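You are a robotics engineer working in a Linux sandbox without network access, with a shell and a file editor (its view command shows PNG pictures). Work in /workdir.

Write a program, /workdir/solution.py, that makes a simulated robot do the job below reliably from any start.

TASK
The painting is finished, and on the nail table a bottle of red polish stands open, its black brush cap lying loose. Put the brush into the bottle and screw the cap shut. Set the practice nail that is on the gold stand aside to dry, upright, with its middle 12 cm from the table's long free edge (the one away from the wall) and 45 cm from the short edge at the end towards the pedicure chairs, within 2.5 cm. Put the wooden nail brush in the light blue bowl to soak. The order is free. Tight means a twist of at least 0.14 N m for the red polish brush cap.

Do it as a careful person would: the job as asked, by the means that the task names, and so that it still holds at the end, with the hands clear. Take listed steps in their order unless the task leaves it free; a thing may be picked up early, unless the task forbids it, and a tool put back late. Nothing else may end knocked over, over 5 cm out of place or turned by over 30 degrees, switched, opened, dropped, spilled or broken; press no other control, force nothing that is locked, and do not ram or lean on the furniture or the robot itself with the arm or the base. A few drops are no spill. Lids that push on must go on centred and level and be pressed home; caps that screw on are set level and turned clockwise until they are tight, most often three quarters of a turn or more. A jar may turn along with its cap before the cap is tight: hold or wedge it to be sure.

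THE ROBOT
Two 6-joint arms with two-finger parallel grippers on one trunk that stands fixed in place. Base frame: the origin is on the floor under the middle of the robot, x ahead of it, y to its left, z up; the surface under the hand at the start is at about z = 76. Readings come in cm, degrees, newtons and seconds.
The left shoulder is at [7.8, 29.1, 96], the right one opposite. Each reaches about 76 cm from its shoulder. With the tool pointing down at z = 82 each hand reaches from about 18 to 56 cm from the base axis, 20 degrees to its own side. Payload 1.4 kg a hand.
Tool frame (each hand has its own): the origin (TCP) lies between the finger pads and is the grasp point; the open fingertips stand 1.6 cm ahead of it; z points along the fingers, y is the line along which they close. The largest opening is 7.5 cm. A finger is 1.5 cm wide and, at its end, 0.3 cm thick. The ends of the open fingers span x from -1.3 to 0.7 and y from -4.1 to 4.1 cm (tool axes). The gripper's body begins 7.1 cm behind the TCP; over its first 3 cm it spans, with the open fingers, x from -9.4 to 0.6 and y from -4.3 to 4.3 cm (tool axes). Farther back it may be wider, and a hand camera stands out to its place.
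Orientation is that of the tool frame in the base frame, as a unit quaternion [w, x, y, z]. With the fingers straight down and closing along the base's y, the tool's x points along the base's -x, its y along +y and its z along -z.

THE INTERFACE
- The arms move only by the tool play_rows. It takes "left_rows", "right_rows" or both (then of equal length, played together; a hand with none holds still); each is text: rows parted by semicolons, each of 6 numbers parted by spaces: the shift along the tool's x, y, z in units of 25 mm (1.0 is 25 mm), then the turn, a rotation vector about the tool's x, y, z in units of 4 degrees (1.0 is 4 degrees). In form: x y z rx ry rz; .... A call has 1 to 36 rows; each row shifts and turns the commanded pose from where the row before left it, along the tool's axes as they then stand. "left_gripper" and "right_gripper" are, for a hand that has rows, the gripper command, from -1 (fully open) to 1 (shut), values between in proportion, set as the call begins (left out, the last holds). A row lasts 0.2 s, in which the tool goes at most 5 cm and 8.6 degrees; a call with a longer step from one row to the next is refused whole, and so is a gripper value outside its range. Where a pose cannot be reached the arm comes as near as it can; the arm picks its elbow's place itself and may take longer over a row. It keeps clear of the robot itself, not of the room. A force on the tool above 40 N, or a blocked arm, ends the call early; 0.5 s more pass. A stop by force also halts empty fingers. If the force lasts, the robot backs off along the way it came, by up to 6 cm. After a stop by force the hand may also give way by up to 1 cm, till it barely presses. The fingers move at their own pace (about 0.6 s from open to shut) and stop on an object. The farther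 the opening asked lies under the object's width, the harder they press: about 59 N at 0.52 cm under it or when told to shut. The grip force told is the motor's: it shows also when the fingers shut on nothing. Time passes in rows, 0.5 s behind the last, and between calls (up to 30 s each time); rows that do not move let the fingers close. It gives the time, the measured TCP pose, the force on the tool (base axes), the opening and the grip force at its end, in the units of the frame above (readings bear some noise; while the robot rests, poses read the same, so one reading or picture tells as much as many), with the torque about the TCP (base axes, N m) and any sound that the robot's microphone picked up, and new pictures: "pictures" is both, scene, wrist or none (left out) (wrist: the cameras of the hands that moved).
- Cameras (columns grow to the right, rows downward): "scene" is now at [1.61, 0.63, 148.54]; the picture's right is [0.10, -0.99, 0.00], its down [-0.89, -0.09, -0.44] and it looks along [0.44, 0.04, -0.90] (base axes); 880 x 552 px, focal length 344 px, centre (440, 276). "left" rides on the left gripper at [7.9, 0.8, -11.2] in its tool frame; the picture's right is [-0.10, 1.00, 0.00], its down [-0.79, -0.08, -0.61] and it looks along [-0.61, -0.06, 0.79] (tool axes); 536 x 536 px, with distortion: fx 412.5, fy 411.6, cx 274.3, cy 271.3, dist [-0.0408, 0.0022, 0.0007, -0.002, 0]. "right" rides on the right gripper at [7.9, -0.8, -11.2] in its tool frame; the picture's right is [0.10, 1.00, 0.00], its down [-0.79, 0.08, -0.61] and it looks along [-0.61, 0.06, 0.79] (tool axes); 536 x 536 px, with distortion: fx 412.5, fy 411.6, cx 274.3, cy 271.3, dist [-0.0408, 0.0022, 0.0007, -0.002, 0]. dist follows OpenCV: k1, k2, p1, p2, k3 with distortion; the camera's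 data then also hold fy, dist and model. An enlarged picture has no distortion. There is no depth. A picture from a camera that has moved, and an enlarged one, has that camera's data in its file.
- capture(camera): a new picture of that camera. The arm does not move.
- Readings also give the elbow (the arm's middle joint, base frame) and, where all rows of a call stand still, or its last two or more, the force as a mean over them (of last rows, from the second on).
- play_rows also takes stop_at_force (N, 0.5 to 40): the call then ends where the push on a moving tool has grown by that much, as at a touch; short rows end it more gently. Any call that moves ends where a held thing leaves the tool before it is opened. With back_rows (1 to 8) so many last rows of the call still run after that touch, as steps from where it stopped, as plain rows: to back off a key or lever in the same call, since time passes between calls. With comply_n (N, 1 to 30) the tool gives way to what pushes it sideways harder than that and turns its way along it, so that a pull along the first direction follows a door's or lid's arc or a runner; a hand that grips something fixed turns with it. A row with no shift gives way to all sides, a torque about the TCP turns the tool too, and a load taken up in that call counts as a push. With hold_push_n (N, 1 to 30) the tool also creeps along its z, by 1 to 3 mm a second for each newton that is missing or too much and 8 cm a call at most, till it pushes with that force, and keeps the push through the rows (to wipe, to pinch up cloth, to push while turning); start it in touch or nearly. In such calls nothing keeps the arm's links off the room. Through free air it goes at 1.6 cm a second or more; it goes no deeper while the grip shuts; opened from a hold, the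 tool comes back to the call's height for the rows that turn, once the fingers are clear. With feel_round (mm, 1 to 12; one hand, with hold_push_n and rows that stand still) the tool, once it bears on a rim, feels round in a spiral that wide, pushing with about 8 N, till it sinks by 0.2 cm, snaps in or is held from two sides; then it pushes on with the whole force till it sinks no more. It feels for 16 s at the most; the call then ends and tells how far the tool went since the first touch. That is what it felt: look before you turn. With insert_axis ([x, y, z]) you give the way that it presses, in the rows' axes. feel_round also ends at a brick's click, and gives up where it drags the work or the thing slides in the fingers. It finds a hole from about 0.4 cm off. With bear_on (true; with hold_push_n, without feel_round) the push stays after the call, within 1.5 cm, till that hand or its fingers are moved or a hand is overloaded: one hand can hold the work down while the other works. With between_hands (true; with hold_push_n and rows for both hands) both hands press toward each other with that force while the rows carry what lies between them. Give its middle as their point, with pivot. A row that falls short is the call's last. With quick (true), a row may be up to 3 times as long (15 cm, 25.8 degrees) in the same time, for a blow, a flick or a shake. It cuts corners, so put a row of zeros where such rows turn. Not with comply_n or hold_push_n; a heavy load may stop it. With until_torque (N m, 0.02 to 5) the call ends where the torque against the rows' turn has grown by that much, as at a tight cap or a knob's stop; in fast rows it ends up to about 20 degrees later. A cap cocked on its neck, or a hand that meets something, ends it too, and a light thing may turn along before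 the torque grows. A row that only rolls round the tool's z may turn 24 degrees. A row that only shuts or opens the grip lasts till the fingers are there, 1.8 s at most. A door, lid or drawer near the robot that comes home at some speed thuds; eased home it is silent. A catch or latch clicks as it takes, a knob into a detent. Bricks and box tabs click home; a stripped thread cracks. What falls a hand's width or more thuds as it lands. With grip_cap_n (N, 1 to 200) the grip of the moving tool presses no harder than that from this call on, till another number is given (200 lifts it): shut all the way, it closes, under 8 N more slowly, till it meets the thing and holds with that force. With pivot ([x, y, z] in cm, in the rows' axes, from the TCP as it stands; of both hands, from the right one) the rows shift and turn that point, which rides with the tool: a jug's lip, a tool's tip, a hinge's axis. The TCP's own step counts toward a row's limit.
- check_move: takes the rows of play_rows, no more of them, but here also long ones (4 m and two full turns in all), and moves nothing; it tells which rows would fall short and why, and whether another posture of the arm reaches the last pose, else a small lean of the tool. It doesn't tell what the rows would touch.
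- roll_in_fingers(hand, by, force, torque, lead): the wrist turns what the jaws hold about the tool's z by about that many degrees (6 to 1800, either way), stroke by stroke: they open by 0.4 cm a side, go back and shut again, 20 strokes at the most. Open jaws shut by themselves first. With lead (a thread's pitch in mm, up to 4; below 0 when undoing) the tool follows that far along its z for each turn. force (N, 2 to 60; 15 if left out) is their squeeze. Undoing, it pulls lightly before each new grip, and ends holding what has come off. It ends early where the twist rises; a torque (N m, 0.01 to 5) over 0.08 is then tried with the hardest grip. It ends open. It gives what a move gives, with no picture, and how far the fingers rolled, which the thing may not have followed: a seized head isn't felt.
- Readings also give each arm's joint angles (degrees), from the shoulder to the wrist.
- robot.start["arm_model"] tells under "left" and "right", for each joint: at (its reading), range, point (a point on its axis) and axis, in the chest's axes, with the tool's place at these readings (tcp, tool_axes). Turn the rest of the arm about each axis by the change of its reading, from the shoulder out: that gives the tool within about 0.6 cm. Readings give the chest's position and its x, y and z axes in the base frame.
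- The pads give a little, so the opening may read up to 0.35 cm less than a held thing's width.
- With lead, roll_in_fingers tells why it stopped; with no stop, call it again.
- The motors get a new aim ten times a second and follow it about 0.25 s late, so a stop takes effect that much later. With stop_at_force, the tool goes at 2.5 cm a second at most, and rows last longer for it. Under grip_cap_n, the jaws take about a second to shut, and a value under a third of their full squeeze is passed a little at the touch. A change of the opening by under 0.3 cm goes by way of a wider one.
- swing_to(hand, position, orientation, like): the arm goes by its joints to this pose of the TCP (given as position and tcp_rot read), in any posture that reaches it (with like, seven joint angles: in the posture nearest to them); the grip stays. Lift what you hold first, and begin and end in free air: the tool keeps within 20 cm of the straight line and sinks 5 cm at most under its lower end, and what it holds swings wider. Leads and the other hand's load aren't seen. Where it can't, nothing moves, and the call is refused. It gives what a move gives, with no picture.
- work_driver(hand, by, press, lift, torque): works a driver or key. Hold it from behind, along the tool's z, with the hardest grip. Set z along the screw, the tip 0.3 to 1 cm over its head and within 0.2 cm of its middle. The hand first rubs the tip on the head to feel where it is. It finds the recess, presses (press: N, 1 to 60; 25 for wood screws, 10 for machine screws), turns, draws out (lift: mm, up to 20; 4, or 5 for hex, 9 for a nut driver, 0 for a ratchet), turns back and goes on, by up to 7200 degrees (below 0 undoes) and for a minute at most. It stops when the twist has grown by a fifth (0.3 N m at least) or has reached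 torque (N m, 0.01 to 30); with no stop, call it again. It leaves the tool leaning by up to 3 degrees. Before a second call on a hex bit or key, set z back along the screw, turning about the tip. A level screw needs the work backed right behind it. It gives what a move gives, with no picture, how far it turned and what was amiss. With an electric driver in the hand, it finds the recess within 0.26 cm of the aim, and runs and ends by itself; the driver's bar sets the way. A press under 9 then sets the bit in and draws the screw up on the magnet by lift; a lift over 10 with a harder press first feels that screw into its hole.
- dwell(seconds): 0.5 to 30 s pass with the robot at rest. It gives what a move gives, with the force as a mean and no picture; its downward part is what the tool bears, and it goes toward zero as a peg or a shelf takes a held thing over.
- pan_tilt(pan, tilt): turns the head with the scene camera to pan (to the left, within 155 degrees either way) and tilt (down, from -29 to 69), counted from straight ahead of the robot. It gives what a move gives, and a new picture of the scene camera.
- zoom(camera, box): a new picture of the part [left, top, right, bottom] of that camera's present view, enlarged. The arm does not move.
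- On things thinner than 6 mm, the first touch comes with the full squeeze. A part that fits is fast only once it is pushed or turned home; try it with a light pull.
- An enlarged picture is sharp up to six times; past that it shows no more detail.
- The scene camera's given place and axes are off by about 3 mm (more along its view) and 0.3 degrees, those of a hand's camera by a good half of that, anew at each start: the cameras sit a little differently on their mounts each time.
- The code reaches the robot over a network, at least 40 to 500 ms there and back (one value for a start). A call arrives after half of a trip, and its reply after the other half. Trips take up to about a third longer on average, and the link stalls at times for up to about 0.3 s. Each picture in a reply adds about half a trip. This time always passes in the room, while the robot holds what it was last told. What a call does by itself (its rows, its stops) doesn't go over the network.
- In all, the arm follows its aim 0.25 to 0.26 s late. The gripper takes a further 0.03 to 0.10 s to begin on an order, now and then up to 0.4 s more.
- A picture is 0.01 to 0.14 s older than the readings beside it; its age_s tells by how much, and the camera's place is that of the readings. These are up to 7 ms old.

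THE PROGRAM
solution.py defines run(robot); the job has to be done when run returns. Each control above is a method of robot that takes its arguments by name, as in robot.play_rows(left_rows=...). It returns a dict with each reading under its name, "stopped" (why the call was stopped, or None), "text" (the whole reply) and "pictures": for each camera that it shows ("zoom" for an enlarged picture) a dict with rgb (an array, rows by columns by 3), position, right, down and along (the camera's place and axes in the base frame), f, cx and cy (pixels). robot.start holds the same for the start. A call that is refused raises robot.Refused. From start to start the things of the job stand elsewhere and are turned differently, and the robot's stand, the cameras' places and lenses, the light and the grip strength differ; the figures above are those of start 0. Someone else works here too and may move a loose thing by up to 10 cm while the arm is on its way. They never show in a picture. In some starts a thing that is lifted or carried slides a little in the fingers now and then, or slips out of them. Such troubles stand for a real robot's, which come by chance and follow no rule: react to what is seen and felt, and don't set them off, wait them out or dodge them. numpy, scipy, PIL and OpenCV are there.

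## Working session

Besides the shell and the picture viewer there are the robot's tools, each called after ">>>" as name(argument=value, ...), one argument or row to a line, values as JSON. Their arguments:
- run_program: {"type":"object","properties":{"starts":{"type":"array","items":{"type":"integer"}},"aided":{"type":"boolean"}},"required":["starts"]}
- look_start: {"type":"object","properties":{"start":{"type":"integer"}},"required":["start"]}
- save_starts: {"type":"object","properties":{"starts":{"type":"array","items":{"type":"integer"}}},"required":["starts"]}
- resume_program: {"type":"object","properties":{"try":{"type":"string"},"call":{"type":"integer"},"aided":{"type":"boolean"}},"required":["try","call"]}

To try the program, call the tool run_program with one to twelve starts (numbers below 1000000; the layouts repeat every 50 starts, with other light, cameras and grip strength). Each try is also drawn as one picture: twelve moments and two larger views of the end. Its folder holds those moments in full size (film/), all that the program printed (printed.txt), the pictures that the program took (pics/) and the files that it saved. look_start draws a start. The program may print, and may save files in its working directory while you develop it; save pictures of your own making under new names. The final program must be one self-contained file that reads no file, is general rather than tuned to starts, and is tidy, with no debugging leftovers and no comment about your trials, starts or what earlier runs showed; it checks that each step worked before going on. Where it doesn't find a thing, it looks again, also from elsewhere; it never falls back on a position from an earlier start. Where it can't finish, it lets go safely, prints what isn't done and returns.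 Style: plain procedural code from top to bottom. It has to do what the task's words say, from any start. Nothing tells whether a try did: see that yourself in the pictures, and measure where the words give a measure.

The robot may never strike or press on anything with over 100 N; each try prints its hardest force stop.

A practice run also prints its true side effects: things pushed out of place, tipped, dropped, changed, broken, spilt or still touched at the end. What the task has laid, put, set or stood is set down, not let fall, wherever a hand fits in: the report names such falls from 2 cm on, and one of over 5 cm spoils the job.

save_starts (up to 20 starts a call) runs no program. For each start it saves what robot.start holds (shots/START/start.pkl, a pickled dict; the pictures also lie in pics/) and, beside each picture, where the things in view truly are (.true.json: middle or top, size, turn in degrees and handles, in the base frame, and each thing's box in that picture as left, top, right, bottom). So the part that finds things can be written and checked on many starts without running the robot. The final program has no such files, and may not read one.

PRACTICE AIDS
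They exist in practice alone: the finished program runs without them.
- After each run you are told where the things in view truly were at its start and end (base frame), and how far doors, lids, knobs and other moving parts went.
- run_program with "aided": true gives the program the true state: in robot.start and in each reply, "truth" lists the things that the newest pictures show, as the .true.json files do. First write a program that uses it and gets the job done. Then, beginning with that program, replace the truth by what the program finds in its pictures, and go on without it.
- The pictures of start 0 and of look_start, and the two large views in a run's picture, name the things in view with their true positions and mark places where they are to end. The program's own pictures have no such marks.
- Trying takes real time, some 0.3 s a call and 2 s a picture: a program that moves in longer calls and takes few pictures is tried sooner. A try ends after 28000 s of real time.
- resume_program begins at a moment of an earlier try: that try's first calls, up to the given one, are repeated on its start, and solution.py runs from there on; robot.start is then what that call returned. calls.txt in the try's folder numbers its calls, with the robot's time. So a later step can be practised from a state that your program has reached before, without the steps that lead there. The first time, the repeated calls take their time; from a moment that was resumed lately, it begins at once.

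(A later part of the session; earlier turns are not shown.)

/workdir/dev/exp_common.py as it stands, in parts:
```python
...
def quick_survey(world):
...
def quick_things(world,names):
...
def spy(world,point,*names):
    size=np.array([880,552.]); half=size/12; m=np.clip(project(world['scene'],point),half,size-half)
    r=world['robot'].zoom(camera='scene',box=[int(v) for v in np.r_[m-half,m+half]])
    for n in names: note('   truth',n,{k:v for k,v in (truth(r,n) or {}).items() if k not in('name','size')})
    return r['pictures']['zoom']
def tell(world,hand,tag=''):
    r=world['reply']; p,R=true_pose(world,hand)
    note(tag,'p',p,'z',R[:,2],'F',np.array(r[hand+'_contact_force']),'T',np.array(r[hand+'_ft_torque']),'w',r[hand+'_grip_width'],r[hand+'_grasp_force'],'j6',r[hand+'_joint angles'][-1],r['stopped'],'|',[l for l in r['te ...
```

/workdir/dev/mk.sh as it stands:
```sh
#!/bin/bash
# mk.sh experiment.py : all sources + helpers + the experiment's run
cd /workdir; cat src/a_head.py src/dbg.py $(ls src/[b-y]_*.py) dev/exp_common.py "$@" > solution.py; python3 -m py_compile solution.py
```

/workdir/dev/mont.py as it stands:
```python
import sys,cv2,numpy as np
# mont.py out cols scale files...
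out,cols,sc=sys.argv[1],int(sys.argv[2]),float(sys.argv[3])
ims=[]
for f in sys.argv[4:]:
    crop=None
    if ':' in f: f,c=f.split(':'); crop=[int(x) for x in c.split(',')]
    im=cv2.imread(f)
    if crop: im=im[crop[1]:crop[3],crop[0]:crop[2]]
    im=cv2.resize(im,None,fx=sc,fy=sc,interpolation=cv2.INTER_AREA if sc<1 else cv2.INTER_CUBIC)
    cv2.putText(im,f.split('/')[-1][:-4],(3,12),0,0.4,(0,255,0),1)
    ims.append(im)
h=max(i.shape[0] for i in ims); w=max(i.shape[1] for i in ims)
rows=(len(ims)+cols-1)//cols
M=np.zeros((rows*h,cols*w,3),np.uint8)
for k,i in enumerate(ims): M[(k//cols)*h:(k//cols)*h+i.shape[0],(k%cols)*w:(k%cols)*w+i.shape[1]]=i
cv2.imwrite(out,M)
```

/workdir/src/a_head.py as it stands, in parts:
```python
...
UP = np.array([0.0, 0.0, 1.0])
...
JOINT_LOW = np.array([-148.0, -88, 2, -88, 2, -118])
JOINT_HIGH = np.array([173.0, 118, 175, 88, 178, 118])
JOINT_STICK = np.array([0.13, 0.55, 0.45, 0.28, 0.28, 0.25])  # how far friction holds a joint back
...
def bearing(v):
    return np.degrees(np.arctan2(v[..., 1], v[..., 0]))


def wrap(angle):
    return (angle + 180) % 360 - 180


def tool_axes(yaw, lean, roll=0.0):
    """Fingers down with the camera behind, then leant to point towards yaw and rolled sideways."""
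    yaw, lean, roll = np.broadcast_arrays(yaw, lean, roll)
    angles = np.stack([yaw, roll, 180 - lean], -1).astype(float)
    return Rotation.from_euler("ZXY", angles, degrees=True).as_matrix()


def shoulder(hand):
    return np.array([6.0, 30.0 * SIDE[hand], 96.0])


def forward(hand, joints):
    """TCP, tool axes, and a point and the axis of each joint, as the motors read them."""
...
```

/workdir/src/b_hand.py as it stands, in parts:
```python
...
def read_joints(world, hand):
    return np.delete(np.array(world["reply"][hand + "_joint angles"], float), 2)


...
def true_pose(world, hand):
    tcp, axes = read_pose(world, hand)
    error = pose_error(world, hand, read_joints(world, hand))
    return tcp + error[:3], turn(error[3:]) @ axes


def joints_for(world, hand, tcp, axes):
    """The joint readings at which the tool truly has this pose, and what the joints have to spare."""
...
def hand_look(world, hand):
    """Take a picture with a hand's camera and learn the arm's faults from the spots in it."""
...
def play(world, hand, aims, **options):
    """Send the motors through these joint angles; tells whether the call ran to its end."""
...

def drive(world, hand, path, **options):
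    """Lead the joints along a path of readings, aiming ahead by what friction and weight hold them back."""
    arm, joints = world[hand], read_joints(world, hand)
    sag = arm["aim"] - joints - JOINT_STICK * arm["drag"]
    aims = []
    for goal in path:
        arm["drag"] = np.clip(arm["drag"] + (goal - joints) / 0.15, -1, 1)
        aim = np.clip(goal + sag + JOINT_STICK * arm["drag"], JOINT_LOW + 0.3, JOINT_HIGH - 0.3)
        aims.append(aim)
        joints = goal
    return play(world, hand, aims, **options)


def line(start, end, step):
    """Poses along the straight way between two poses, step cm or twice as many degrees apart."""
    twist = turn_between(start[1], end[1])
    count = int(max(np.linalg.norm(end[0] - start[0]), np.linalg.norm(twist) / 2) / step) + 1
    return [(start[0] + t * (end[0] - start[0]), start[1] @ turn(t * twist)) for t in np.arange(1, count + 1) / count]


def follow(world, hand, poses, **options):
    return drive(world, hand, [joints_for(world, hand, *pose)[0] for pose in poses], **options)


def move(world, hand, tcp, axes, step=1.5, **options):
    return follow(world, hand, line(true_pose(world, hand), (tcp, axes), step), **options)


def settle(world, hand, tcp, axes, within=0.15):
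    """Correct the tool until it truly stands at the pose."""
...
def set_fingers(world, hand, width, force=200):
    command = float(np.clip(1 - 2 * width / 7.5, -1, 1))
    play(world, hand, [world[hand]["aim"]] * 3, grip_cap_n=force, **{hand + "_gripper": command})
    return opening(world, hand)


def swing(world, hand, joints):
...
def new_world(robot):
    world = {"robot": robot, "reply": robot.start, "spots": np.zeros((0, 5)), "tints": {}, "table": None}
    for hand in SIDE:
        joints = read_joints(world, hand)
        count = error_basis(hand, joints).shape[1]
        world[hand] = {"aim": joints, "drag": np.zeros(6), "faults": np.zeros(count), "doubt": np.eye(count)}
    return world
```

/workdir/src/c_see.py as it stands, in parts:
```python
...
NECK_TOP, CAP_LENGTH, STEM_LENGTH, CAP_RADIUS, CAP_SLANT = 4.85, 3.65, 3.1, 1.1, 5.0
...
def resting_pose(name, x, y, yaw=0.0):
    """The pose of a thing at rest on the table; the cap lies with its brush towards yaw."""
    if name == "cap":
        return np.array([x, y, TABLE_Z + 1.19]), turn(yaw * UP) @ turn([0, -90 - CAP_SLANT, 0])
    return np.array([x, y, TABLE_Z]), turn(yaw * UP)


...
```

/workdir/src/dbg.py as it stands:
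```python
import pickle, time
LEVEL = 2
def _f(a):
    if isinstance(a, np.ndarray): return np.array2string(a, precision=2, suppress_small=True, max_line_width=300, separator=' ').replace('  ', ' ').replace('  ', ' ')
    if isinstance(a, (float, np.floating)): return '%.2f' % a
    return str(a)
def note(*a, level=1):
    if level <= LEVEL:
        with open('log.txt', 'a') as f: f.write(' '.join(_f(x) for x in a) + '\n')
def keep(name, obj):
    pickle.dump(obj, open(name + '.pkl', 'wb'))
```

View /workdir/pics/m.png

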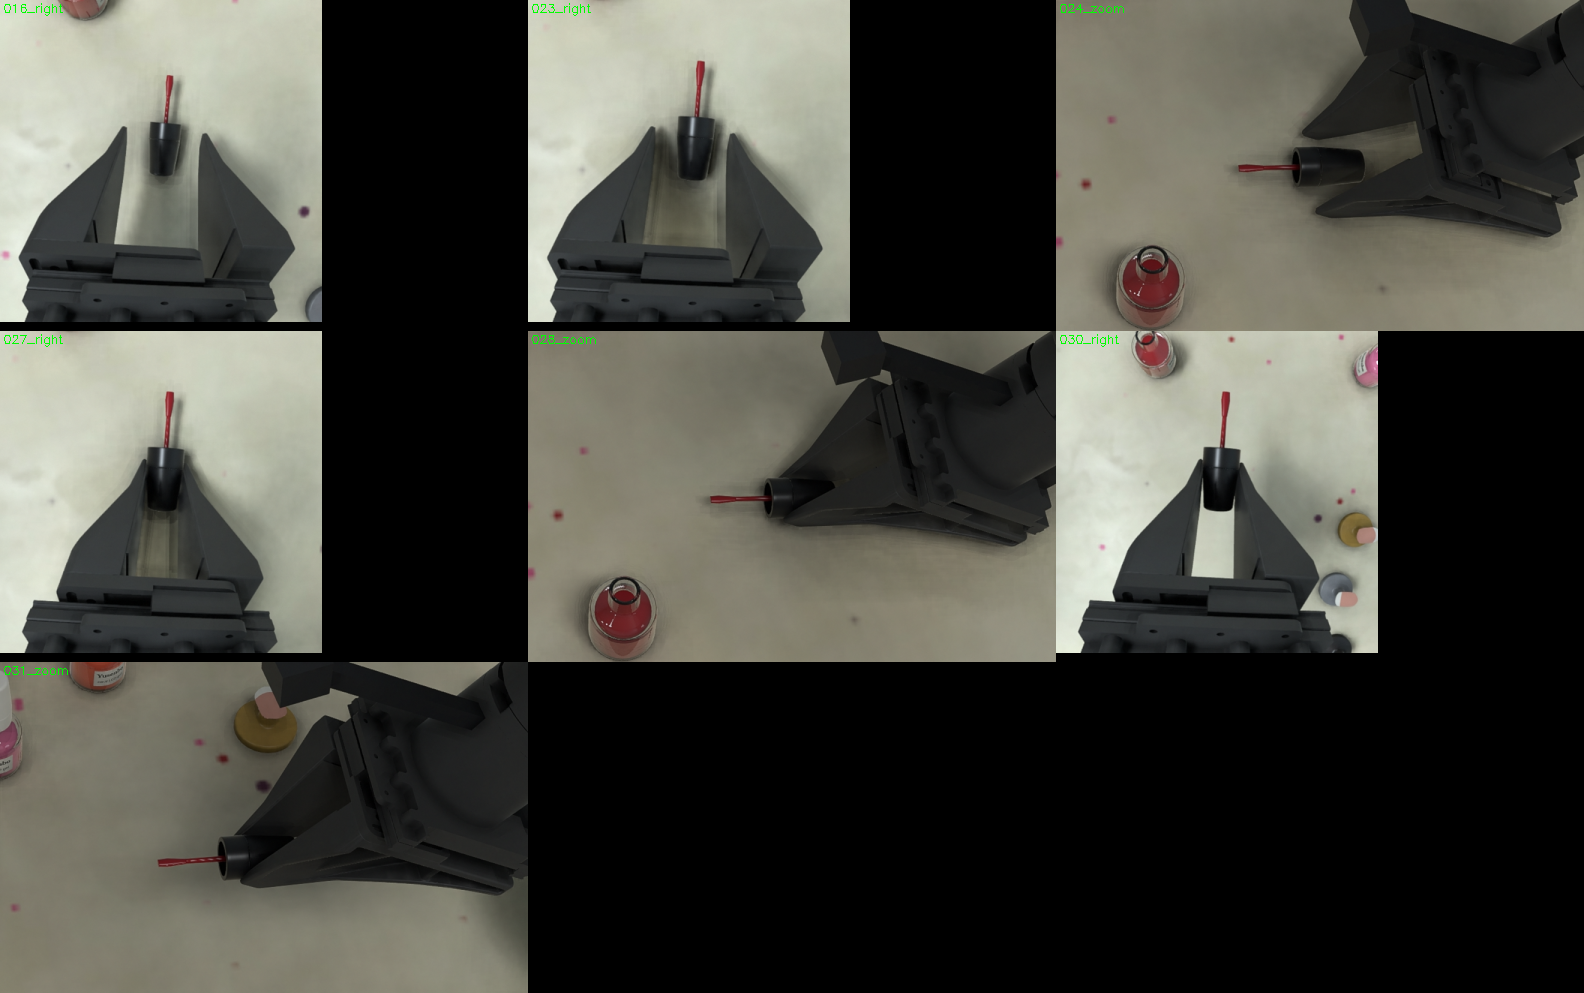

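```bash
cd /workdir && python3 - <<'EOF'
s=open('src/b_hand.py').read()
a=s.index('def drive('); b=s.index('def line(')
s=s[:a]+'''def drive(world, hand, path, touching=False, **options):
    """Lead the joints along a path of readings, aiming ahead by what friction and weight hold them back.

    Both are learnt from where the joints come to rest, unless the tool may be touching something."""
    arm, joints = world[hand], read_joints(world, hand)
    aims = []
    for goal in path:
        arm["drag"] = np.clip(arm["drag"] + (goal - joints) / 0.1, -1, 1)
        aims.append(np.clip(goal + arm["sag"] + arm["stick"] * arm["drag"], JOINT_LOW + 0.3, JOINT_HIGH - 0.3))
        joints = goal
    if not play(world, hand, aims, **options):
        return False
    if not touching:
        short = np.clip(joints - read_joints(world, hand), -0.7, 0.7)
        note("   drive", hand, arm["drag"], short, arm["sag"], arm["stick"], level=3)  # DEBUG
        arm["sag"] = np.clip(arm["sag"] + 0.6 * short, -1.5, 1.5)
        arm["stick"] = np.clip(arm["stick"] + 0.3 * short * arm["drag"], 0.2 * JOINT_STICK, 2 * JOINT_STICK)
    return True


'''+s[b:]
s=s.replace('''world[hand] = {"aim": joints, "drag": np.zeros(6), "faults": np.zeros(count), "doubt": np.eye(count)}''','''world[hand] = {"aim": joints, "drag": np.zeros(6), "sag": np.zeros(6), "stick": JOINT_STICK,
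                       "faults": np.zeros(count), "doubt": np.eye(count)}''')
open('src/b_hand.py','w').write(s)
EOF
sed -i 's/^LEVEL = 2/LEVEL = 3/' src/dbg.py
cat > dev/e1.py <<'EOF'
def run(robot):
    world=new_world(robot); quick_survey(world)
    P=quick_things(world,['cap','bottle'])
    h='right'
    cp,cR=resting_pose('cap',*P['cap']); yaw=P['cap'][2]+180
    R=tool_axes(yaw,-35)
    grip=cp+cR[:,2]*1.2
    tcp=grip-R[:,2]*1.0
    swing(world,h,joints_for(world,h,tcp+14*UP,R)[0])
    hand_look(world,h)
    set_fingers(world,h,4.5)
    settle(world,h,tcp+2*UP,R,0.2)
    move(world,h,tcp,R,touching=True); tell(world,h,'down')
    p,Rt=true_pose(world,h); held=(Rt.T@(cp-p),Rt.T@cR); held[0][1]=0; note('held',held[0],held[1][:,2])
    set_fingers(world,h,0,25); tell(world,h,'shut')
    move(world,h,tcp+12*UP,R); tell(world,h,'up')
    b=np.array([*P['bottle'][:2],76]); az=bearing(b-shoulder(h))
    up=held[1][:,2]; lean=np.degrees(np.arctan2(-up[0],-up[2])); note('lean',lean)
    R2=tool_axes(az+30,lean); seat=b+UP*NECK_TOP-R2@held[0]
    tcp2=seat+UP*(STEM_LENGTH+2.5)
    j0=read_joints(world,h); j1,sp=joints_for(world,h,tcp2+3*UP,R2)
    drive(world,h,np.linspace(j0,j1,20)[1:])
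    hand_look(world,h)
    out=[]
    for dz in (5.6,3.6,2,0.3):
        settle(world,h,seat+dz*UP,R2); tell(world,h,'dz %.1f'%dz)
        out.append((hand_look(world,h),spy(world,b+5*UP,'cap','bottle'),true_pose(world,h)))
    move(world,h,seat-0.4*UP,R2,touching=True); tell(world,h,'seat')
    out.append((hand_look(world,h),spy(world,b+5*UP,'cap','bottle'),true_pose(world,h)))
    set_fingers(world,h,5); tell(world,h,'open')
    out.append((hand_look(world,h),spy(world,b+5*UP,'cap','bottle'),true_pose(world,h)))
    move(world,h,seat+8*UP-3*R2[:,2],R2)
    spy(world,b+5*UP,'cap','bottle')
    R3=tool_axes(az,0); top=b+UP*(NECK_TOP+1.6)
    j0=read_joints(world,h); j1,sp=joints_for(world,h,top+8*UP,R3)
    drive(world,h,np.linspace(j0,j1,15)[1:])
    out.append((hand_look(world,h),None,true_pose(world,h)))
    settle(world,h,top,R3,0.1); tell(world,h,'top')
    out.append((hand_look(world,h),spy(world,b+5*UP,'cap','bottle'),true_pose(world,h)))
    keep('w',{k:v for k,v in world.items() if k!='robot'}|{'P':P,'out':out,'held':held})
EOF
dev/mk.sh dev/e1.py
```

```text
(no output)
```

>>> run_program(
  starts=[28],
  aided=true,
)

```text
start 28: the program ran to its end; ended at 58 s after 54 calls; force stops 0; side effects: none; picture: runs/013_start28/film.png
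truly, at the start (base frame, cm): red polish middle [33.9, -6.3, 78.4], turned 85.0 degrees; practice nail on the gold stand middle [55.9, -21.6, 77.3], turned -172.0 degrees; nail table top [60.5, -12.5, 76.0], turned 0.0 degrees; nail brush middle [63.1, -3.1, 77.7], turned -10.0 degrees; soak bowl middle [40.2, -39.6, 78.8], turned -28.0 degrees; red polish brush cap middle [40.3, -15.1, 77.1], turned 0.0 degrees; practice nail on the grey stand middle [54.7, -28.5, 77.3], turned 0.0 degrees; pink polish brush cap middle [55.0, -5.0, 80.2], turned -90.0 degrees; coral polish brush cap middle [61.0, -12.0, 80.2], turned -70.0 degrees; practice nail on the black stand middle [55.9, -36.0, 77.3], turned 0.0 degrees; pink polish middle [55.0, -5.0, 78.4], turned -90.0 degrees; coral polish middle [61.0, -12.0, 78.4], turned -70.0 degrees; practice nail on the green stand middle [65.0, -25.0, 77.3], turned 0.0 degrees; practice nail on the blue stand middle [67.0, -34.0, 77.3], turned 0.0 degrees
truly, at the end (base frame, cm): red polish middle [34.0, -6.2, 78.4], turned 92.0 degrees; nail table top [60.5, -12.5, 76.0], turned 0.0 degrees; nail brush middle [63.1, -3.1, 77.7], turned -10.0 degrees; red polish brush cap middle [34.0, -6.2, 80.5], turned 148.0 degrees; pink polish brush cap middle [55.0, -5.0, 80.2], turned -90.0 degrees; pink polish middle [55.0, -5.0, 78.4], turned -90.0 degrees; coral polish brush cap middle [61.0, -12.0, 80.2], turned -70.0 degrees; coral polish middle [61.0, -12.0, 78.4], turned -70.0 degrees; practice nail on the grey stand middle [54.7, -28.5, 77.3], turned 0.0 degrees; practice nail on the black stand middle [55.9, -36.0, 77.3], turned 0.0 degrees; white buffer block middle [75.0, -8.0, 77.2], turned 25.0 degrees; nail lamp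 key middle [71.0, 15.0, 85.9], slid to -0.0 (shut 0.0, open 0.2); practice nail on the blue stand middle [67.0, -34.0, 77.3], turned 0.0 degrees
truly, parts that move: nail lamp key slides from 0 (shut) to 2 (open) mm: -0 at the start, -0 to -0 on the way, -0 at the end
```

```bash
cd /workdir && R=$(ls -d runs/* | tail -1); cat $R/log.txt | cut -c1-220;  python3 dev/mont.py pics/m.png 4 0.5 $(ls $R/pics/*.png | tail -16); tail -3 $R/calls.txt
```

```text
spots 94
cap [ 40.39 -15.03 88.91] 0.95 [ 40.4 -15.03 77. ]
bottle [34.02 -6.48 -4.02] 0.31 [34.04 -6.48 77. ]
look right 11 11 74.24 [ 0.37 -0.5 0.74 1.3 -0.42 -1.44] [ 0.37 -0.5 0.74 1.3 -0.42 -1.44]
  settle [ 0.54 -0.66 13. ] [-1.93 0.95 0.48]
   drive right [ 1. 1. 1. -1. 1. -1.] [ 0.02 0.04 -0.5 0.22 0.18 -0.07] [0. 0. 0. 0. 0. 0.] [0.13 0.55 0.45 0.28 0.28 0.25]
  settle [-0.23 0.03 -0.04] [0.2 0.25 0.15]
   drive right [ 1. 1. -1. 1. 1. -1.] [ 0.02 -0.26 0.4 -0.27 0.18 0.13] [ 0.01 0.02 -0.3 0.13 0.11 -0.04] [0.14 0.56 0.3 0.21 0.33 0.27]
  settle [0.09 0.02 0. ] [ 0.2 0.15 -0.1 ]
down p [ 40.48 -16.8 78.01] z [ 0.01 0.57 -0.82] F [ 0. -0.3 2.2] T [ 0.06 0.07 -0.03] w 4.50 0.00 j6 91.00 None | ["right joints allow a turn about the tool's z of: [20.0, -220.0]"]
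held [0.99 0. 1.69] [-0.87 -0. -0.49]
shut p [ 40.39 -16.78 77.95] z [ 0.01 0.57 -0.82] F [-1.1 -1.1 2.4] T [-0.09 -0.03 0.01] w 2.08 25.60 j6 91.10 None | ["right joints allow a turn about the tool's z of: [20.0, -220.0]"]
   drive right [ 0.1 -1. -1. 1. -1. 0.63] [-0.08 -0.03 -0.14 0.14 -0.22 -0.07] [ 0.02 -0.13 -0.06 -0.03 0.22 0.04] [0.14 0.48 0.18 0.13 0.39 0.23]
up p [ 40.27 -16.79 89.74] z [ 0.01 0.57 -0.82] F [ 0.4 -0.4 -2.4] T [-0.06 -0.07 0.05] w 2.08 25.80 j6 91.20 None | ["right joints allow a turn about the tool's z of: [20.0, -220.0]"]
lean 60.35
   drive right [ 1. -1. 1. -1. -1. -1.] [-0.04 0.13 0.46 -0.61 0.07 -0.01] [-0.03 -0.15 -0.14 0.06 0.08 -0. ] [0.14 0.49 0.22 0.17 0.45 0.22]
look right 5 5 29.28 [-0.29 -0.25 -0.36 -0.48 -0.05 0.15] [-0.22 -0.57 0.23 1.29 0.46 0.12]
  settle [-0.29 -0.16 2.87] [-0.32 0.44 -0.29]
   drive right [ 1. 1. 1. -1. -0.44 1. ] [ 0.02 0.31 -0.15 -0. 0.06 -0.01] [-0.05 -0.07 0.13 -0.31 0.12 -0.01] [0.13 0.45 0.36 0.36 0.43 0.22]
  settle [-0.06 -0.02 0.12] [-0.02 -0.12 -0.1 ]
dz 5.6 p [33.63 -7.42 88.26] z [ 0.3 0.82 -0.49] F [ 1. -1.2 4. ] T [-0.07 0.07 0.02] w 2.07 25.10 j6 -26.10 None | ["right joints allow a turn about the tool's z of: [150.0, -90.0]"]
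look right 7 7 53.85 [-0.06 0.07 0.05 -0.02 -0.16 0.07] [-0.28 -0.51 0.28 1.27 0.29 0.2 ]
   truth cap {'centre': [33.7, -6.5, 86.5], 'yaw': 149.0, 'tilt': 8, 'foot_top_z': [82.9, 90.0]}
   truth bottle {'centre': [33.9, -6.3, 78.4], 'yaw': 85.0, 'tilt': 0, 'foot_top_z': [76.0, 80.9]}
  settle [-0.12 0.05 2.16] [-0. -0.15 -0.28]
   drive right [-0.86 1. 1. -1. -1. 0.57] [ 0.01 -0.04 -0.18 0.27 -0.11 -0.04] [-0.04 0.11 0.04 -0.31 0.16 -0.01] [0.13 0.55 0.32 0.36 0.43 0.22]
  settle [-0.01 -0.06 -0.04] [0.24 0.04 0.05]
dz 3.6 p [33.68 -7.46 86.1 ] z [ 0.3 0.81 -0.5 ] F [-0.4 0.3 2. ] T [-0.02 0.05 -0.06] w 2.07 25.00 j6 -26.10 None | ["right joints allow a turn about the tool's z of: [150.0, -90.0]"]
look right 9 8 61.70 [-0.04 0.04 -0.08 0.01 0.04 0.11] [-0.31 -0.48 0.23 1.3 0.32 0.29]
   truth cap {'centre': [33.7, -6.6, 84.3], 'yaw': 149.0, 'tilt': 8, 'foot_top_z': [80.8, 87.8]}
   truth bottle {'centre': [33.9, -6.3, 78.4], 'yaw': 85.0, 'tilt': 0, 'foot_top_z': [76.0, 80.9]}
  settle [-0.05 -0.02 1.48] [0.12 0.04 0.02]
   drive right [-1. 1. 1. -1. -1. 0.26] [-0.03 0.7 0.67 0.7 0.45 -0.13] [-0.03 0.09 -0.06 -0.15 0.09 -0.04] [0.13 0.53 0.26 0.28 0.46 0.21]
  settle [1.22 0.74 1.67] [ 1.03 -3.56 -2.75]
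   drive right [-0.72 1. 1. 1. 1. -0.92] [0.1 0.52 0.59 0.7 0.36 0.36] [-0.05 0.51 0.34 0.27 0.36 -0.12] [0.14 0.74 0.47 0.07 0.32 0.2 ]
  settle [1.34 0.68 1.6 ] [ 1.37 -3.6 -3.31]
   drive right [0.29 1. 1. 1. 1. 1. ] [-0.2 0.32 -0.01 0.7 0.26 -0.04] [0.01 0.82 0.69 0.69 0.58 0.1 ] [0.12 0.9 0.64 0.28 0.43 0.1 ]
  settle [1.17 0.77 1.5 ] [ 1.49 -3.88 -3.17]
   drive right [-1. 1. 0.76 1. 1. 0.31] [ 0.11 0.13 -0.11 0.7 0.36 -0.04] [-0.11 1.02 0.69 1.11 0.73 0.08] [0.1 1. 0.64 0.49 0.51 0.09]
  settle [1.29 0.66 1.44] [ 1.52 -4.01 -3.26]
   drive right [ 0.12 1. -0.28 1. 1. -0.12] [ 0.01 -0.7 -0.1 0.07 -0.44 0.16] [-0.05 1.09 0.62 1.5 0.95 0.05] [0.07 1.04 0.61 0.56 0.56 0.09]
dz 2.0 p [33.58 -7.6 83.86] z [ 0.3 0.81 -0.51] F [ 0.1 -0.5 3.2] T [ 0.1 -0.09 0.07] w 2.07 25.20 j6 -26.30 None | ["right joints allow a turn about the tool's z of: [150.0, -90.0]"]
look right 3 3 21.37 [ 0.11 -0.06 0.05 0. -0.03 -0. ] [-0.17 -0.56 0.31 1.33 0.31 0.2 ]
   truth cap {'centre': [33.2, -7.2, 81.6], 'yaw': 148.0, 'tilt': 11, 'foot_top_z': [78.0, 85.1]}
   truth bottle {'centre': [33.5, -6.9, 78.7], 'yaw': 89.0, 'tilt': 15, 'foot_top_z': [75.7, 81.7]}
  settle [-0. -0.26 1.06] [0.11 0.94 0.49]
   drive right [ 1. 1. 1. -1. -1. 1.] [-0.04 -0.37 -0.67 0.15 -0.16 -0.15] [-0.04 0.67 0.56 1.5 0.68 0.15] [0.07 0.83 0.62 0.56 0.43 0.08]
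  settle [-0.43 -0.24 -0.47] [-0.12 0.68 0.65]
   drive right [ 0.54 -1. -1. 0.64 -1. -0.7 ] [ 0.05 -0.17 0.02 -0.7 -0.17 -0.07] [-0.06 0.45 0.16 1.5 0.58 0.05] [0.06 0.72 0.42 0.51 0.48 0.05]
  settle [-0.31 -0.25 -0.39] [-0.28 1.06 1.1 ]
   drive right [ 1. -1. -0.79 -1. -1. -1. ] [ 0.05 -0.07 -0.08 -0.7 -0.17 -0.18] [-0.03 0.35 0.18 1.08 0.48 0.01] [0.07 0.77 0.42 0.38 0.53 0.06]
  settle [-0.22 -0.16 -0.26] [-0.14 0.81 0.75]
   drive right [ 1. -1. -1. -1. -1. -1.] [ 0.05 -0.07 0.02 -0.53 -0.18 0.02] [ 0. 0.31 0.13 0.66 0.38 -0.09] [0.08 0.79 0.43 0.56 0.56 0.12]
  settle [-0.12 -0.16 -0.21] [-0. 0.57 0.41]
   drive right [ 1. -1. -0.82 -1. -1. -0.86] [ 0.05 0.03 0.02 -0.33 -0.18 0.01] [ 0.03 0.26 0.14 0.34 0.27 -0.08] [0.1 0.81 0.43 0.56 0.56 0.11]
dz 0.3 p [33.63 -7.47 82.76] z [ 0.3 0.81 -0.5 ] F [ 1.9 1.1 -5.4] T [ 0.04 -0.02 0. ] w 2.07 25.20 j6 -26.00 None | ["right joints allow a turn about the tool's z of: [150.0, -90.0]"]
   truth cap {'centre': [33.7, -6.6, 80.9], 'yaw': 148.0, 'tilt': 1, 'foot_top_z': [77.5, 84.2]}
   truth bottle {'centre': [33.8, -6.7, 78.8], 'yaw': 92.0, 'tilt': 1, 'foot_top_z': [76.3, 81.2]}
seat p [33.7 -7.17 82.36] z [ 0.3 0.83 -0.48] F [-0.6 -1.2 7.2] T [-0.13 0.13 -0.02] w 2.07 25.70 j6 -25.80 None | ["right joints allow a turn about the tool's z of: [150.0, -90.0]"]
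   truth cap {'centre': [33.9, -6.3, 80.6], 'yaw': 148.0, 'tilt': 2, 'foot_top_z': [77.2, 84.0]}
   truth bottle {'centre': [33.9, -6.2, 78.5], 'yaw': 92.0, 'tilt': 2, 'foot_top_z': [76.0, 81.0]}
open p [33.57 -7.2 82.22] z [ 0.29 0.82 -0.49] F [ 0.5 -0.9 3.4] T [0.01 0. 0.03] w 4.97 0.00 j6 -25.80 None | ["right joints allow a turn about the tool's z of: [150.0, -90.0]"]
   truth cap {'centre': [34.0, -6.2, 80.5], 'yaw': 148.0, 'tilt': 0, 'foot_top_z': [77.2, 83.9]}
   truth bottle {'centre': [34.0, -6.2, 78.4], 'yaw': 92.0, 'tilt': 0, 'foot_top_z': [76.0, 80.9]}
   drive right [-1. -1. -1. 1. -1. -1.] [-0.21 0.38 -0.39 -0.42 0.14 -0.15] [ 0.06 0.28 0.15 0.15 0.17 -0.07] [0.11 0.8 0.42 0.56 0.56 0.11]
   truth cap {'centre': [34.0, -6.2, 80.5], 'yaw': 148.0, 'tilt': 0, 'foot_top_z': [77.2, 83.9]}
   truth bottle {'centre': [34.0, -6.2, 78.4], 'yaw': 92.0, 'tilt': 0, 'foot_top_z': [76.0, 80.9]}
   drive right [ 1. 1. -1. 1. 1. 1.] [ 0.22 -0.48 -0. -0.12 -0.28 0.46] [-0.07 0.51 -0.08 -0.1 0.25 -0.17] [0.17 0.68 0.54 0.44 0.52 0.16]
look right 13 13 96.68 [-0.25 0.04 -0.45 0.15 -0.48 -0.48] [-0.09 -0.2 -0.02 1.55 0.06 -1.66]
  settle [-0.17 -0.18 7.33] [0.44 0.16 0.3 ]
   drive right [ 0.45 1. 1. -1. -1. -1. ] [-0.24 0.01 -0.43 0.67 -0.17 -0.29] [ 0.06 0.22 -0.09 -0.17 0.08 0.11] [0.24 0.54 0.54 0.4 0.43 0.29]
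  settle [-0.03 0.14 -0.17] [ 0.22 -0.29 0.07]
   drive right [-1. 1. -1. 1. -1. -1.] [ 0.06 -0.1 0.31 -0.36 0.14 0.02] [-0.08 0.23 -0.34 0.23 -0.02 -0.07] [0.2 0.54 0.41 0.2 0.48 0.38]
  settle [0.03 0. 0.09] [-0.14 0.06 0.08]
top p [34.06 -6.48 82.54] z [-0. 0. -1.] F [-4.3 -2.3 -0.2] T [ 0.01 -0.06 -0.04] w 4.97 0.00 j6 -0.80 None | ["right joints allow a turn about the tool's z of: [120.0, -120.0]"]
look right 8 8 60.82 [-0.04 0.01 -0.05 -0.13 -0.04 0.17] [-0.09 -0.21 -0.04 1.42 0.03 -1.49]
   truth cap {'centre': [34.0, -6.2, 80.5], 'yaw': 148.0, 'tilt': 0, 'foot_top_z': [77.2, 83.9]}
   truth bottle {'centre': [34.0, -6.2, 78.4], 'yaw': 92.0, 'tilt': 0, 'foot_top_z': [76.0, 80.9]}
52 57.7 s play_rows
53 57.9 s capture
54 58.2 s zoom
```

View /workdir/pics/m.png

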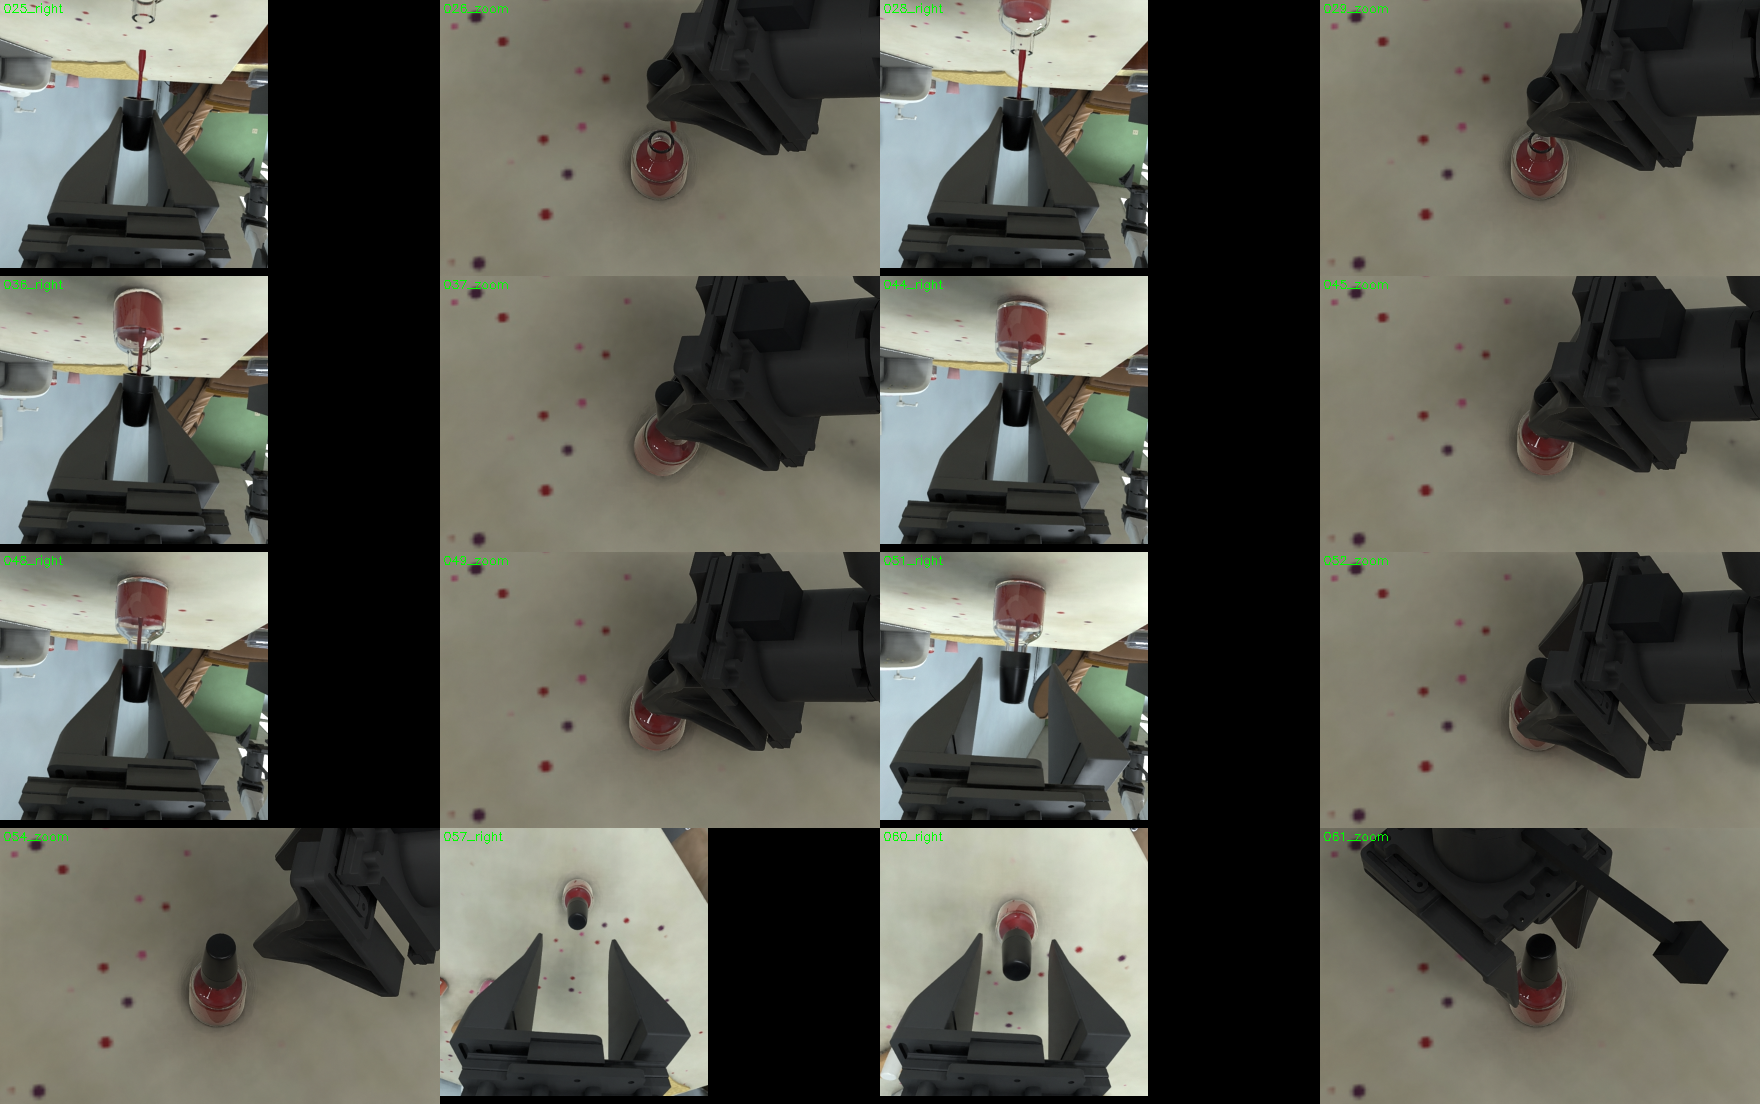

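```bash
cd /workdir && cat > dev/raw.py <<'EOF'
import numpy as np
def log(*a):
    open('log.txt','a').write(' '.join(str(x) for x in a)+'\n')
def show(robot,r,tag,h='right'):
    t={x['name']:x for x in robot.capture(camera=h)['truth']}
    o=[(n[10:],t[n]['centre'],t[n]['yaw'],t[n]['tilt']) for n in('red polish','red polish brush cap') if n in t]
    log(tag,r['time_s'],r[h+'_position'],'F',r[h+'_contact_force'],'T',r[h+'_ft_torque'],'w',r[h+'_grip_width'],r[h+'_grasp_force'],'j6',r[h+'_joint angles'][-1],r['stopped'],o,[l for l in r['text'].split('\n') if not l.startswith(('left_','right_','chest','head','time','right joints allow'))])
Z='0 0 0 0 0 0'
EOF
cat dev/raw.py - > solution.py <<'EOF'
def run(robot):
    r=robot.roll_in_fingers(hand='right',by=180,force=15,torque=0.18,lead=3); show(robot,r,'roll')
    r=robot.roll_in_fingers(hand='right',by=180,force=15,torque=0.18,lead=3); show(robot,r,'roll')
    r=robot.roll_in_fingers(hand='right',by=180,force=15,torque=0.18,lead=3); show(robot,r,'roll')
    log(list(r))
EOF
```

```text
(no output)
```

>>> resume_program(
  try="013_start28",
  call=54,
  aided=true,
)

```text
start 28: the program ran to its end; ended at 230 s after 6 calls; force stops 0; side effects: polish red is still touched; picture: runs/014_start28/film.png
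truly, at the start (base frame, cm): red polish middle [33.9, -6.3, 78.4], turned 85.0 degrees; practice nail on the gold stand middle [55.9, -21.6, 77.3], turned -172.0 degrees; nail table top [60.5, -12.5, 76.0], turned 0.0 degrees; nail brush middle [63.1, -3.1, 77.7], turned -10.0 degrees; soak bowl middle [40.2, -39.6, 78.8], turned -28.0 degrees; red polish brush cap middle [40.3, -15.1, 77.1], turned 0.0 degrees; practice nail on the grey stand middle [54.7, -28.5, 77.3], turned 0.0 degrees; pink polish brush cap middle [55.0, -5.0, 80.2], turned -90.0 degrees; coral polish brush cap middle [61.0, -12.0, 80.2], turned -70.0 degrees; practice nail on the black stand middle [55.9, -36.0, 77.3], turned 0.0 degrees; pink polish middle [55.0, -5.0, 78.4], turned -90.0 degrees; coral polish middle [61.0, -12.0, 78.4], turned -70.0 degrees; practice nail on the green stand middle [65.0, -25.0, 77.3], turned 0.0 degrees; practice nail on the blue stand middle [67.0, -34.0, 77.3], turned 0.0 degrees
truly, at the end (base frame, cm): red polish middle [34.7, -6.2, 78.5], turned 2.0 degrees; practice nail on the gold stand middle [55.9, -21.6, 77.3], turned -172.0 degrees; nail table top [60.5, -12.5, 76.0], turned 0.0 degrees; nail brush middle [63.1, -3.1, 77.7], turned -10.0 degrees; soak bowl middle [40.2, -39.6, 78.8], turned -28.0 degrees; red polish brush cap middle [34.7, -6.3, 80.5], turned 48.0 degrees; pink polish middle [55.0, -5.0, 78.4], turned -90.0 degrees; pink polish brush cap middle [55.0, -5.0, 80.2], turned -90.0 degrees; coral polish middle [61.0, -12.0, 78.4], turned -70.0 degrees; coral polish brush cap middle [61.0, -12.0, 80.2], turned -70.0 degrees; practice nail on the grey stand middle [54.7, -28.5, 77.3], turned 0.0 degrees; practice nail on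 the green stand middle [65.0, -25.0, 77.3], turned 0.0 degrees; practice nail on the black stand middle [55.9, -36.0, 77.3], turned 0.0 degrees; white buffer block middle [75.0, -8.0, 77.2], turned 25.0 degrees; practice nail on the blue stand middle [67.0, -34.0, 77.3], turned 0.0 degrees; nail lamp key middle [71.0, 15.0, 85.9], slid to -0.0 (shut 0.0, open 0.2)
truly, parts that move: nail lamp key slides from 0 (shut) to 2 (open) mm: -0 at the start, -0 to -0 on the way, -0 at the end
```

```bash
cd /workdir && R=$(ls -d runs/* | tail -1); cat $R/log.txt
```

```text
roll 122.7 [34.38, -6.49, 79.4] F [-1.1, 0.2, 1.2] T [-0.06, 0.02, -0.04] w 7.51 0.1 j6 117.6 None [('', [34.3, -6.3, 78.4], 4.0, 0), (' brush cap', [34.3, -6.3, 80.5], 49.0, 0)] ['fingers rolled: 102.0', 'strokes: 4']
roll 192.6 [33.82, -7.28, 77.82] F [-1.3, -1.0, 3.2] T [0.07, -0.2, -0.03] w 7.47 0.1 j6 117.4 None [('', [34.6, -6.2, 78.4], 1.0, 0), (' brush cap', [34.6, -6.2, 80.5], 46.0, 0)] ['fingers rolled: 3.0', 'strokes: 3']
roll 229.8 [34.86, -7.24, 77.65] F [2.1, 1.4, -0.5] T [-0.05, 0.0, 0.02] w 3.16 13.5 j6 117.6 the arm has no room for the strokes [('', [34.7, -6.2, 78.5], 2.0, 0), (' brush cap', [34.7, -6.2, 80.5], 48.0, 0)] ['fingers rolled: 3.0', 'strokes: 3', 'stopped: the arm has no room for the strokes']
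['stopped', 'text', 'time_s', 'left_position', 'left_tcp_rot', 'left_contact_force', 'left_ft_torque', 'left_grip_width', 'left_grasp_force', 'left_joint angles', 'left_elbow', 'right_position', 'right_tcp_rot', 'right_contact_force', 'right_ft_torque', 'right_grip_width', 'right_grasp_force', 'right_joint angles', 'right_elbow', 'chest position', 'chest axes', 'head pan, tilt', 'fingers rolled', 'strokes', 'truth', 'pictures']
```

```bash
cd /workdir && cat dev/raw.py - > solution.py <<'EOF'
def run(robot):
    P=lambda rows,**k: robot.play_rows(right_rows=';'.join(rows),**k)
    r=P(['0 0 0.01 0 0 -2']*12); show(robot,r,'back')
    r=P([Z]*3,right_gripper=1,grip_cap_n=200); show(robot,r,'grip')
    r=P([Z]*8,hold_push_n=15); show(robot,r,'press')
    for i in range(6):
        r=P(['0 0 0 0 0 1']*8,hold_push_n=15); show(robot,r,'turn')
    r=P([Z]*3,right_gripper=-0.3); show(robot,r,'open')
EOF
```

```text
(no output)
```

>>> resume_program(
  try="013_start28",
  call=54,
  aided=true,
)

```text
start 28: the program ran to its end; ended at 83 s after 20 calls; force stops 0; side effects: polish red is still touched; picture: runs/015_start28/film.png
truly, at the start (base frame, cm): red polish middle [33.9, -6.3, 78.4], turned 85.0 degrees; practice nail on the gold stand middle [55.9, -21.6, 77.3], turned -172.0 degrees; nail table top [60.5, -12.5, 76.0], turned 0.0 degrees; nail brush middle [63.1, -3.1, 77.7], turned -10.0 degrees; soak bowl middle [40.2, -39.6, 78.8], turned -28.0 degrees; red polish brush cap middle [40.3, -15.1, 77.1], turned 0.0 degrees; practice nail on the grey stand middle [54.7, -28.5, 77.3], turned 0.0 degrees; pink polish brush cap middle [55.0, -5.0, 80.2], turned -90.0 degrees; coral polish brush cap middle [61.0, -12.0, 80.2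], turned -70.0 degrees; practice nail on the black stand middle [55.9, -36.0, 77.3], turned 0.0 degrees; pink polish middle [55.0, -5.0, 78.4], turned -90.0 degrees; coral polish middle [61.0, -12.0, 78.4], turned -70.0 degrees; practice nail on the green stand middle [65.0, -25.0, 77.3], turned 0.0 degrees; practice nail on the blue stand middle [67.0, -34.0, 77.3], turned 0.0 degrees
truly, at the end (base frame, cm): red polish middle [34.3, -5.3, 78.5], turned 21.0 degrees; nail table top [60.5, -12.5, 76.0], turned 0.0 degrees; nail brush middle [63.1, -3.1, 77.7], turned -10.0 degrees; soak bowl middle [40.2, -39.6, 78.8], turned -28.0 degrees; red polish brush cap middle [34.3, -5.3, 80.5], turned -45.0 degrees; pink polish middle [55.0, -5.0, 78.4], turned -90.0 degrees; coral polish middle [61.0, -12.0, 78.4], turned -70.0 degrees; coral polish brush cap middle [61.0, -12.0, 80.2], turned -70.0 degrees; practice nail on the green stand middle [65.0, -25.0, 77.3], turned 0.0 degrees; white buffer block middle [75.0, -8.0, 77.2], turned 25.0 degrees; practice nail on the blue stand middle [67.0, -34.0, 77.3], turned 0.0 degrees; nail lamp key middle [71.0, 15.0, 85.9], slid to -0.0 (shut 0.0, open 0.2)
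truly, parts that move: nail lamp key slides from 0 (shut) to 2 (open) mm: -0 at the start, -0 to -0 on the way, -0 at the end
```

```bash
cd /workdir && R=$(ls -d runs/* | tail -1); cat $R/log.txt
```

```text
back 61.5 [34.27, -6.43, 81.73] F [4.9, 4.5, -2.0] T [-0.02, 0.03, -0.03] w 4.95 0.1 j6 -90.3 None [('', [34.0, -6.2, 78.4], 92.0, 0), (' brush cap', [34.0, -6.2, 80.5], 148.0, 0)] []
grip 63.3 [34.26, -6.4, 81.7] F [2.5, 2.2, 0.1] T [-0.01, 0.03, -0.01] w 2.1 53.5 j6 -90.3 None [('', [33.8, -6.3, 78.5], 92.0, 3), (' brush cap', [33.8, -6.4, 80.6], 148.0, 3)] []
press 65.9 [34.31, -6.4, 81.55] F [0.8, 1.6, 13.4] T [-0.04, 0.39, -0.01] w 2.1 53.0 j6 -90.3 None [('', [33.8, -6.3, 78.5], 93.0, 2), (' brush cap', [33.8, -6.4, 80.6], 149.0, 3)] []
turn 68.4 [34.09, -6.5, 81.51] F [-2.8, -0.9, 15.2] T [0.05, 0.35, 0.04] w 2.07 53.0 j6 -59.6 None [('', [33.8, -6.3, 78.5], 90.0, 3), (' brush cap', [33.7, -6.3, 80.6], 117.0, 3)] []
turn 70.9 [33.98, -6.51, 81.41] F [-3.3, -2.0, 16.0] T [0.21, 0.18, 0.07] w 2.08 52.7 j6 -30.1 None [('', [33.9, -6.3, 78.5], 88.0, 2), (' brush cap', [33.9, -6.3, 80.5], 85.0, 2)] []
turn 73.5 [33.87, -6.48, 81.29] F [-3.6, -3.0, 16.0] T [0.16, -0.01, 0.09] w 2.08 52.9 j6 -2.3 None [('', [33.9, -6.3, 78.5], 86.0, 1), (' brush cap', [33.9, -6.3, 80.5], 54.0, 1)] []
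turn 76.0 [33.78, -6.24, 81.2] F [-1.1, -1.3, 16.4] T [0.18, -0.12, 0.07] w 2.08 53.0 j6 26.5 None [('', [33.9, -6.2, 78.5], 82.0, 1), (' brush cap', [34.0, -6.2, 80.5], 22.0, 1)] []
turn 78.5 [33.89, -5.64, 81.11] F [-3.4, -2.0, 17.4] T [-0.07, -0.21, 0.1] w 2.08 53.0 j6 55.9 None [('', [34.0, -5.7, 78.5], 56.0, 2), (' brush cap', [34.1, -5.7, 80.5], -10.0, 2)] []
turn 81.1 [34.52, -5.03, 81.03] F [-0.2, -0.6, 16.6] T [-0.34, -0.05, 0.05] w 2.08 53.1 j6 86.6 None [('', [34.6, -5.2, 78.5], 24.0, 3), (' brush cap', [34.7, -5.3, 80.5], -42.0, 3)] []
open 82.9 [33.94, -6.06, 77.95] F [-0.2, 0.6, 2.0] T [0.04, 0.09, 0.05] w 4.86 0.1 j6 87.0 None [('', [34.3, -5.3, 78.5], 21.0, 1), (' brush cap', [34.3, -5.3, 80.5], -45.0, 1)] []
```

```bash
cd /workdir && sed -i 's/^LEVEL = 3/LEVEL = 1/' src/dbg.py && cat >> dev/exp_common.py <<'EOF'
K=np.array([80,80,80,10,10,10.])
def jac(hand,q):
    tcp,axes,points,hinges=forward(hand,q)
    return np.hstack([np.cross(hinges,tcp-points)/100,hinges])
def state(world,h,tag):
    r=world['reply']; q=read_joints(world,h); w=np.r_[r[h+'_contact_force'],r[h+'_ft_torque']]
    t={x['name']:x for x in world['robot'].capture(camera=h)['truth']}
    o=[(t[n]['centre'],t[n]['yaw'],t[n]['tilt']) for n in('red polish','red polish brush cap') if n in t]
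    rel=wrap(o[1][1]-o[0][1]) if len(o)==2 else None
    note(tag,true_pose(world,h)[0],'w',w,'grip',r[h+'_grip_width'],'j6',q[5],'lag',world[h]['aim']-q,'tau',-jac(h,q)@w,r['stopped'],*o,'rel',rel)
EOF
cat > dev/e2.py <<'EOF'
def run(robot):
    world=pickle.load(open('/workdir/runs/013_start28/w.pkl','rb')); world['robot']=robot; h='right'
    b=np.array([*world['P']['bottle'][:2],76])+[.1,.1,0]; az=bearing(b-shoulder(h))
    top=b+UP*7.0
    def push(yaws,N,**k):
        path=[]
        for y,n in zip(*np.broadcast_arrays(yaws,N)):
            q=joints_for(world,h,top,tool_axes(az+y,0))[0]
            path.append(q+np.degrees(jac(h,q)@[0,0,-n,0,0,0]/K))
        drive(world,h,path,touching=True,**k)
    for stroke in range(3):
        follow(world,h,[(top,tool_axes(az+y,0)) for y in np.linspace(0 if stroke==0 else -80,80,20)])
        settle(world,h,top,tool_axes(az+80,0),0.1); state(world,h,'back')
        set_fingers(world,h,0); state(world,h,'grip')
        push(80,np.linspace(2,28,8)); state(world,h,'press')
        for a in (80,40,0,-40):
            push(np.linspace(a,a-40,8)[1:],28); state(world,h,'turn')
        push(-80,np.linspace(26,0,8)); state(world,h,'relax')
        set_fingers(world,h,5); state(world,h,'open')
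EOF
dev/mk.sh dev/e2.py
```

```text
(no output)
```

>>> resume_program(
  try="013_start28",
  call=54,
  aided=true,
)

```text
start 28: the program ran to its end; ended at 141 s after 60 calls; force stops 0; side effects: none; picture: runs/016_start28/film.png
truly, at the start (base frame, cm): red polish middle [33.9, -6.3, 78.4], turned 85.0 degrees; practice nail on the gold stand middle [55.9, -21.6, 77.3], turned -172.0 degrees; nail table top [60.5, -12.5, 76.0], turned 0.0 degrees; nail brush middle [63.1, -3.1, 77.7], turned -10.0 degrees; soak bowl middle [40.2, -39.6, 78.8], turned -28.0 degrees; red polish brush cap middle [40.3, -15.1, 77.1], turned 0.0 degrees; practice nail on the grey stand middle [54.7, -28.5, 77.3], turned 0.0 degrees; pink polish brush cap middle [55.0, -5.0, 80.2], turned -90.0 degrees; coral polish brush cap middle [61.0, -12.0, 80.2], turned -70.0 degrees; practice nail on the black stand middle [55.9, -36.0, 77.3], turned 0.0 degrees; pink polish middle [55.0, -5.0, 78.4], turned -90.0 degrees; coral polish middle [61.0, -12.0, 78.4], turned -70.0 degrees; practice nail on the green stand middle [65.0, -25.0, 77.3], turned 0.0 degrees; practice nail on the blue stand middle [67.0, -34.0, 77.3], turned 0.0 degrees
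truly, at the end (base frame, cm): red polish middle [34.2, -6.6, 78.4], turned -40.0 degrees; nail brush middle [63.1, -3.1, 77.7], turned -10.0 degrees; soak bowl middle [40.2, -39.6, 78.8], turned -28.0 degrees; red polish brush cap middle [34.2, -6.6, 80.3], turned 28.0 degrees; pink polish brush cap middle [55.0, -5.0, 80.2], turned -90.0 degrees; pink polish middle [55.0, -5.0, 78.4], turned -90.0 degrees; white buffer block middle [75.0, -8.0, 77.2], turned 25.0 degrees; nail lamp key middle [71.0, 15.0, 85.9], slid to -0.0 (shut 0.0, open 0.2)
truly, parts that move: nail lamp key slides from 0 (shut) to 2 (open) mm: -0 at the start, -0 to -0 on the way, -0 at the end
```

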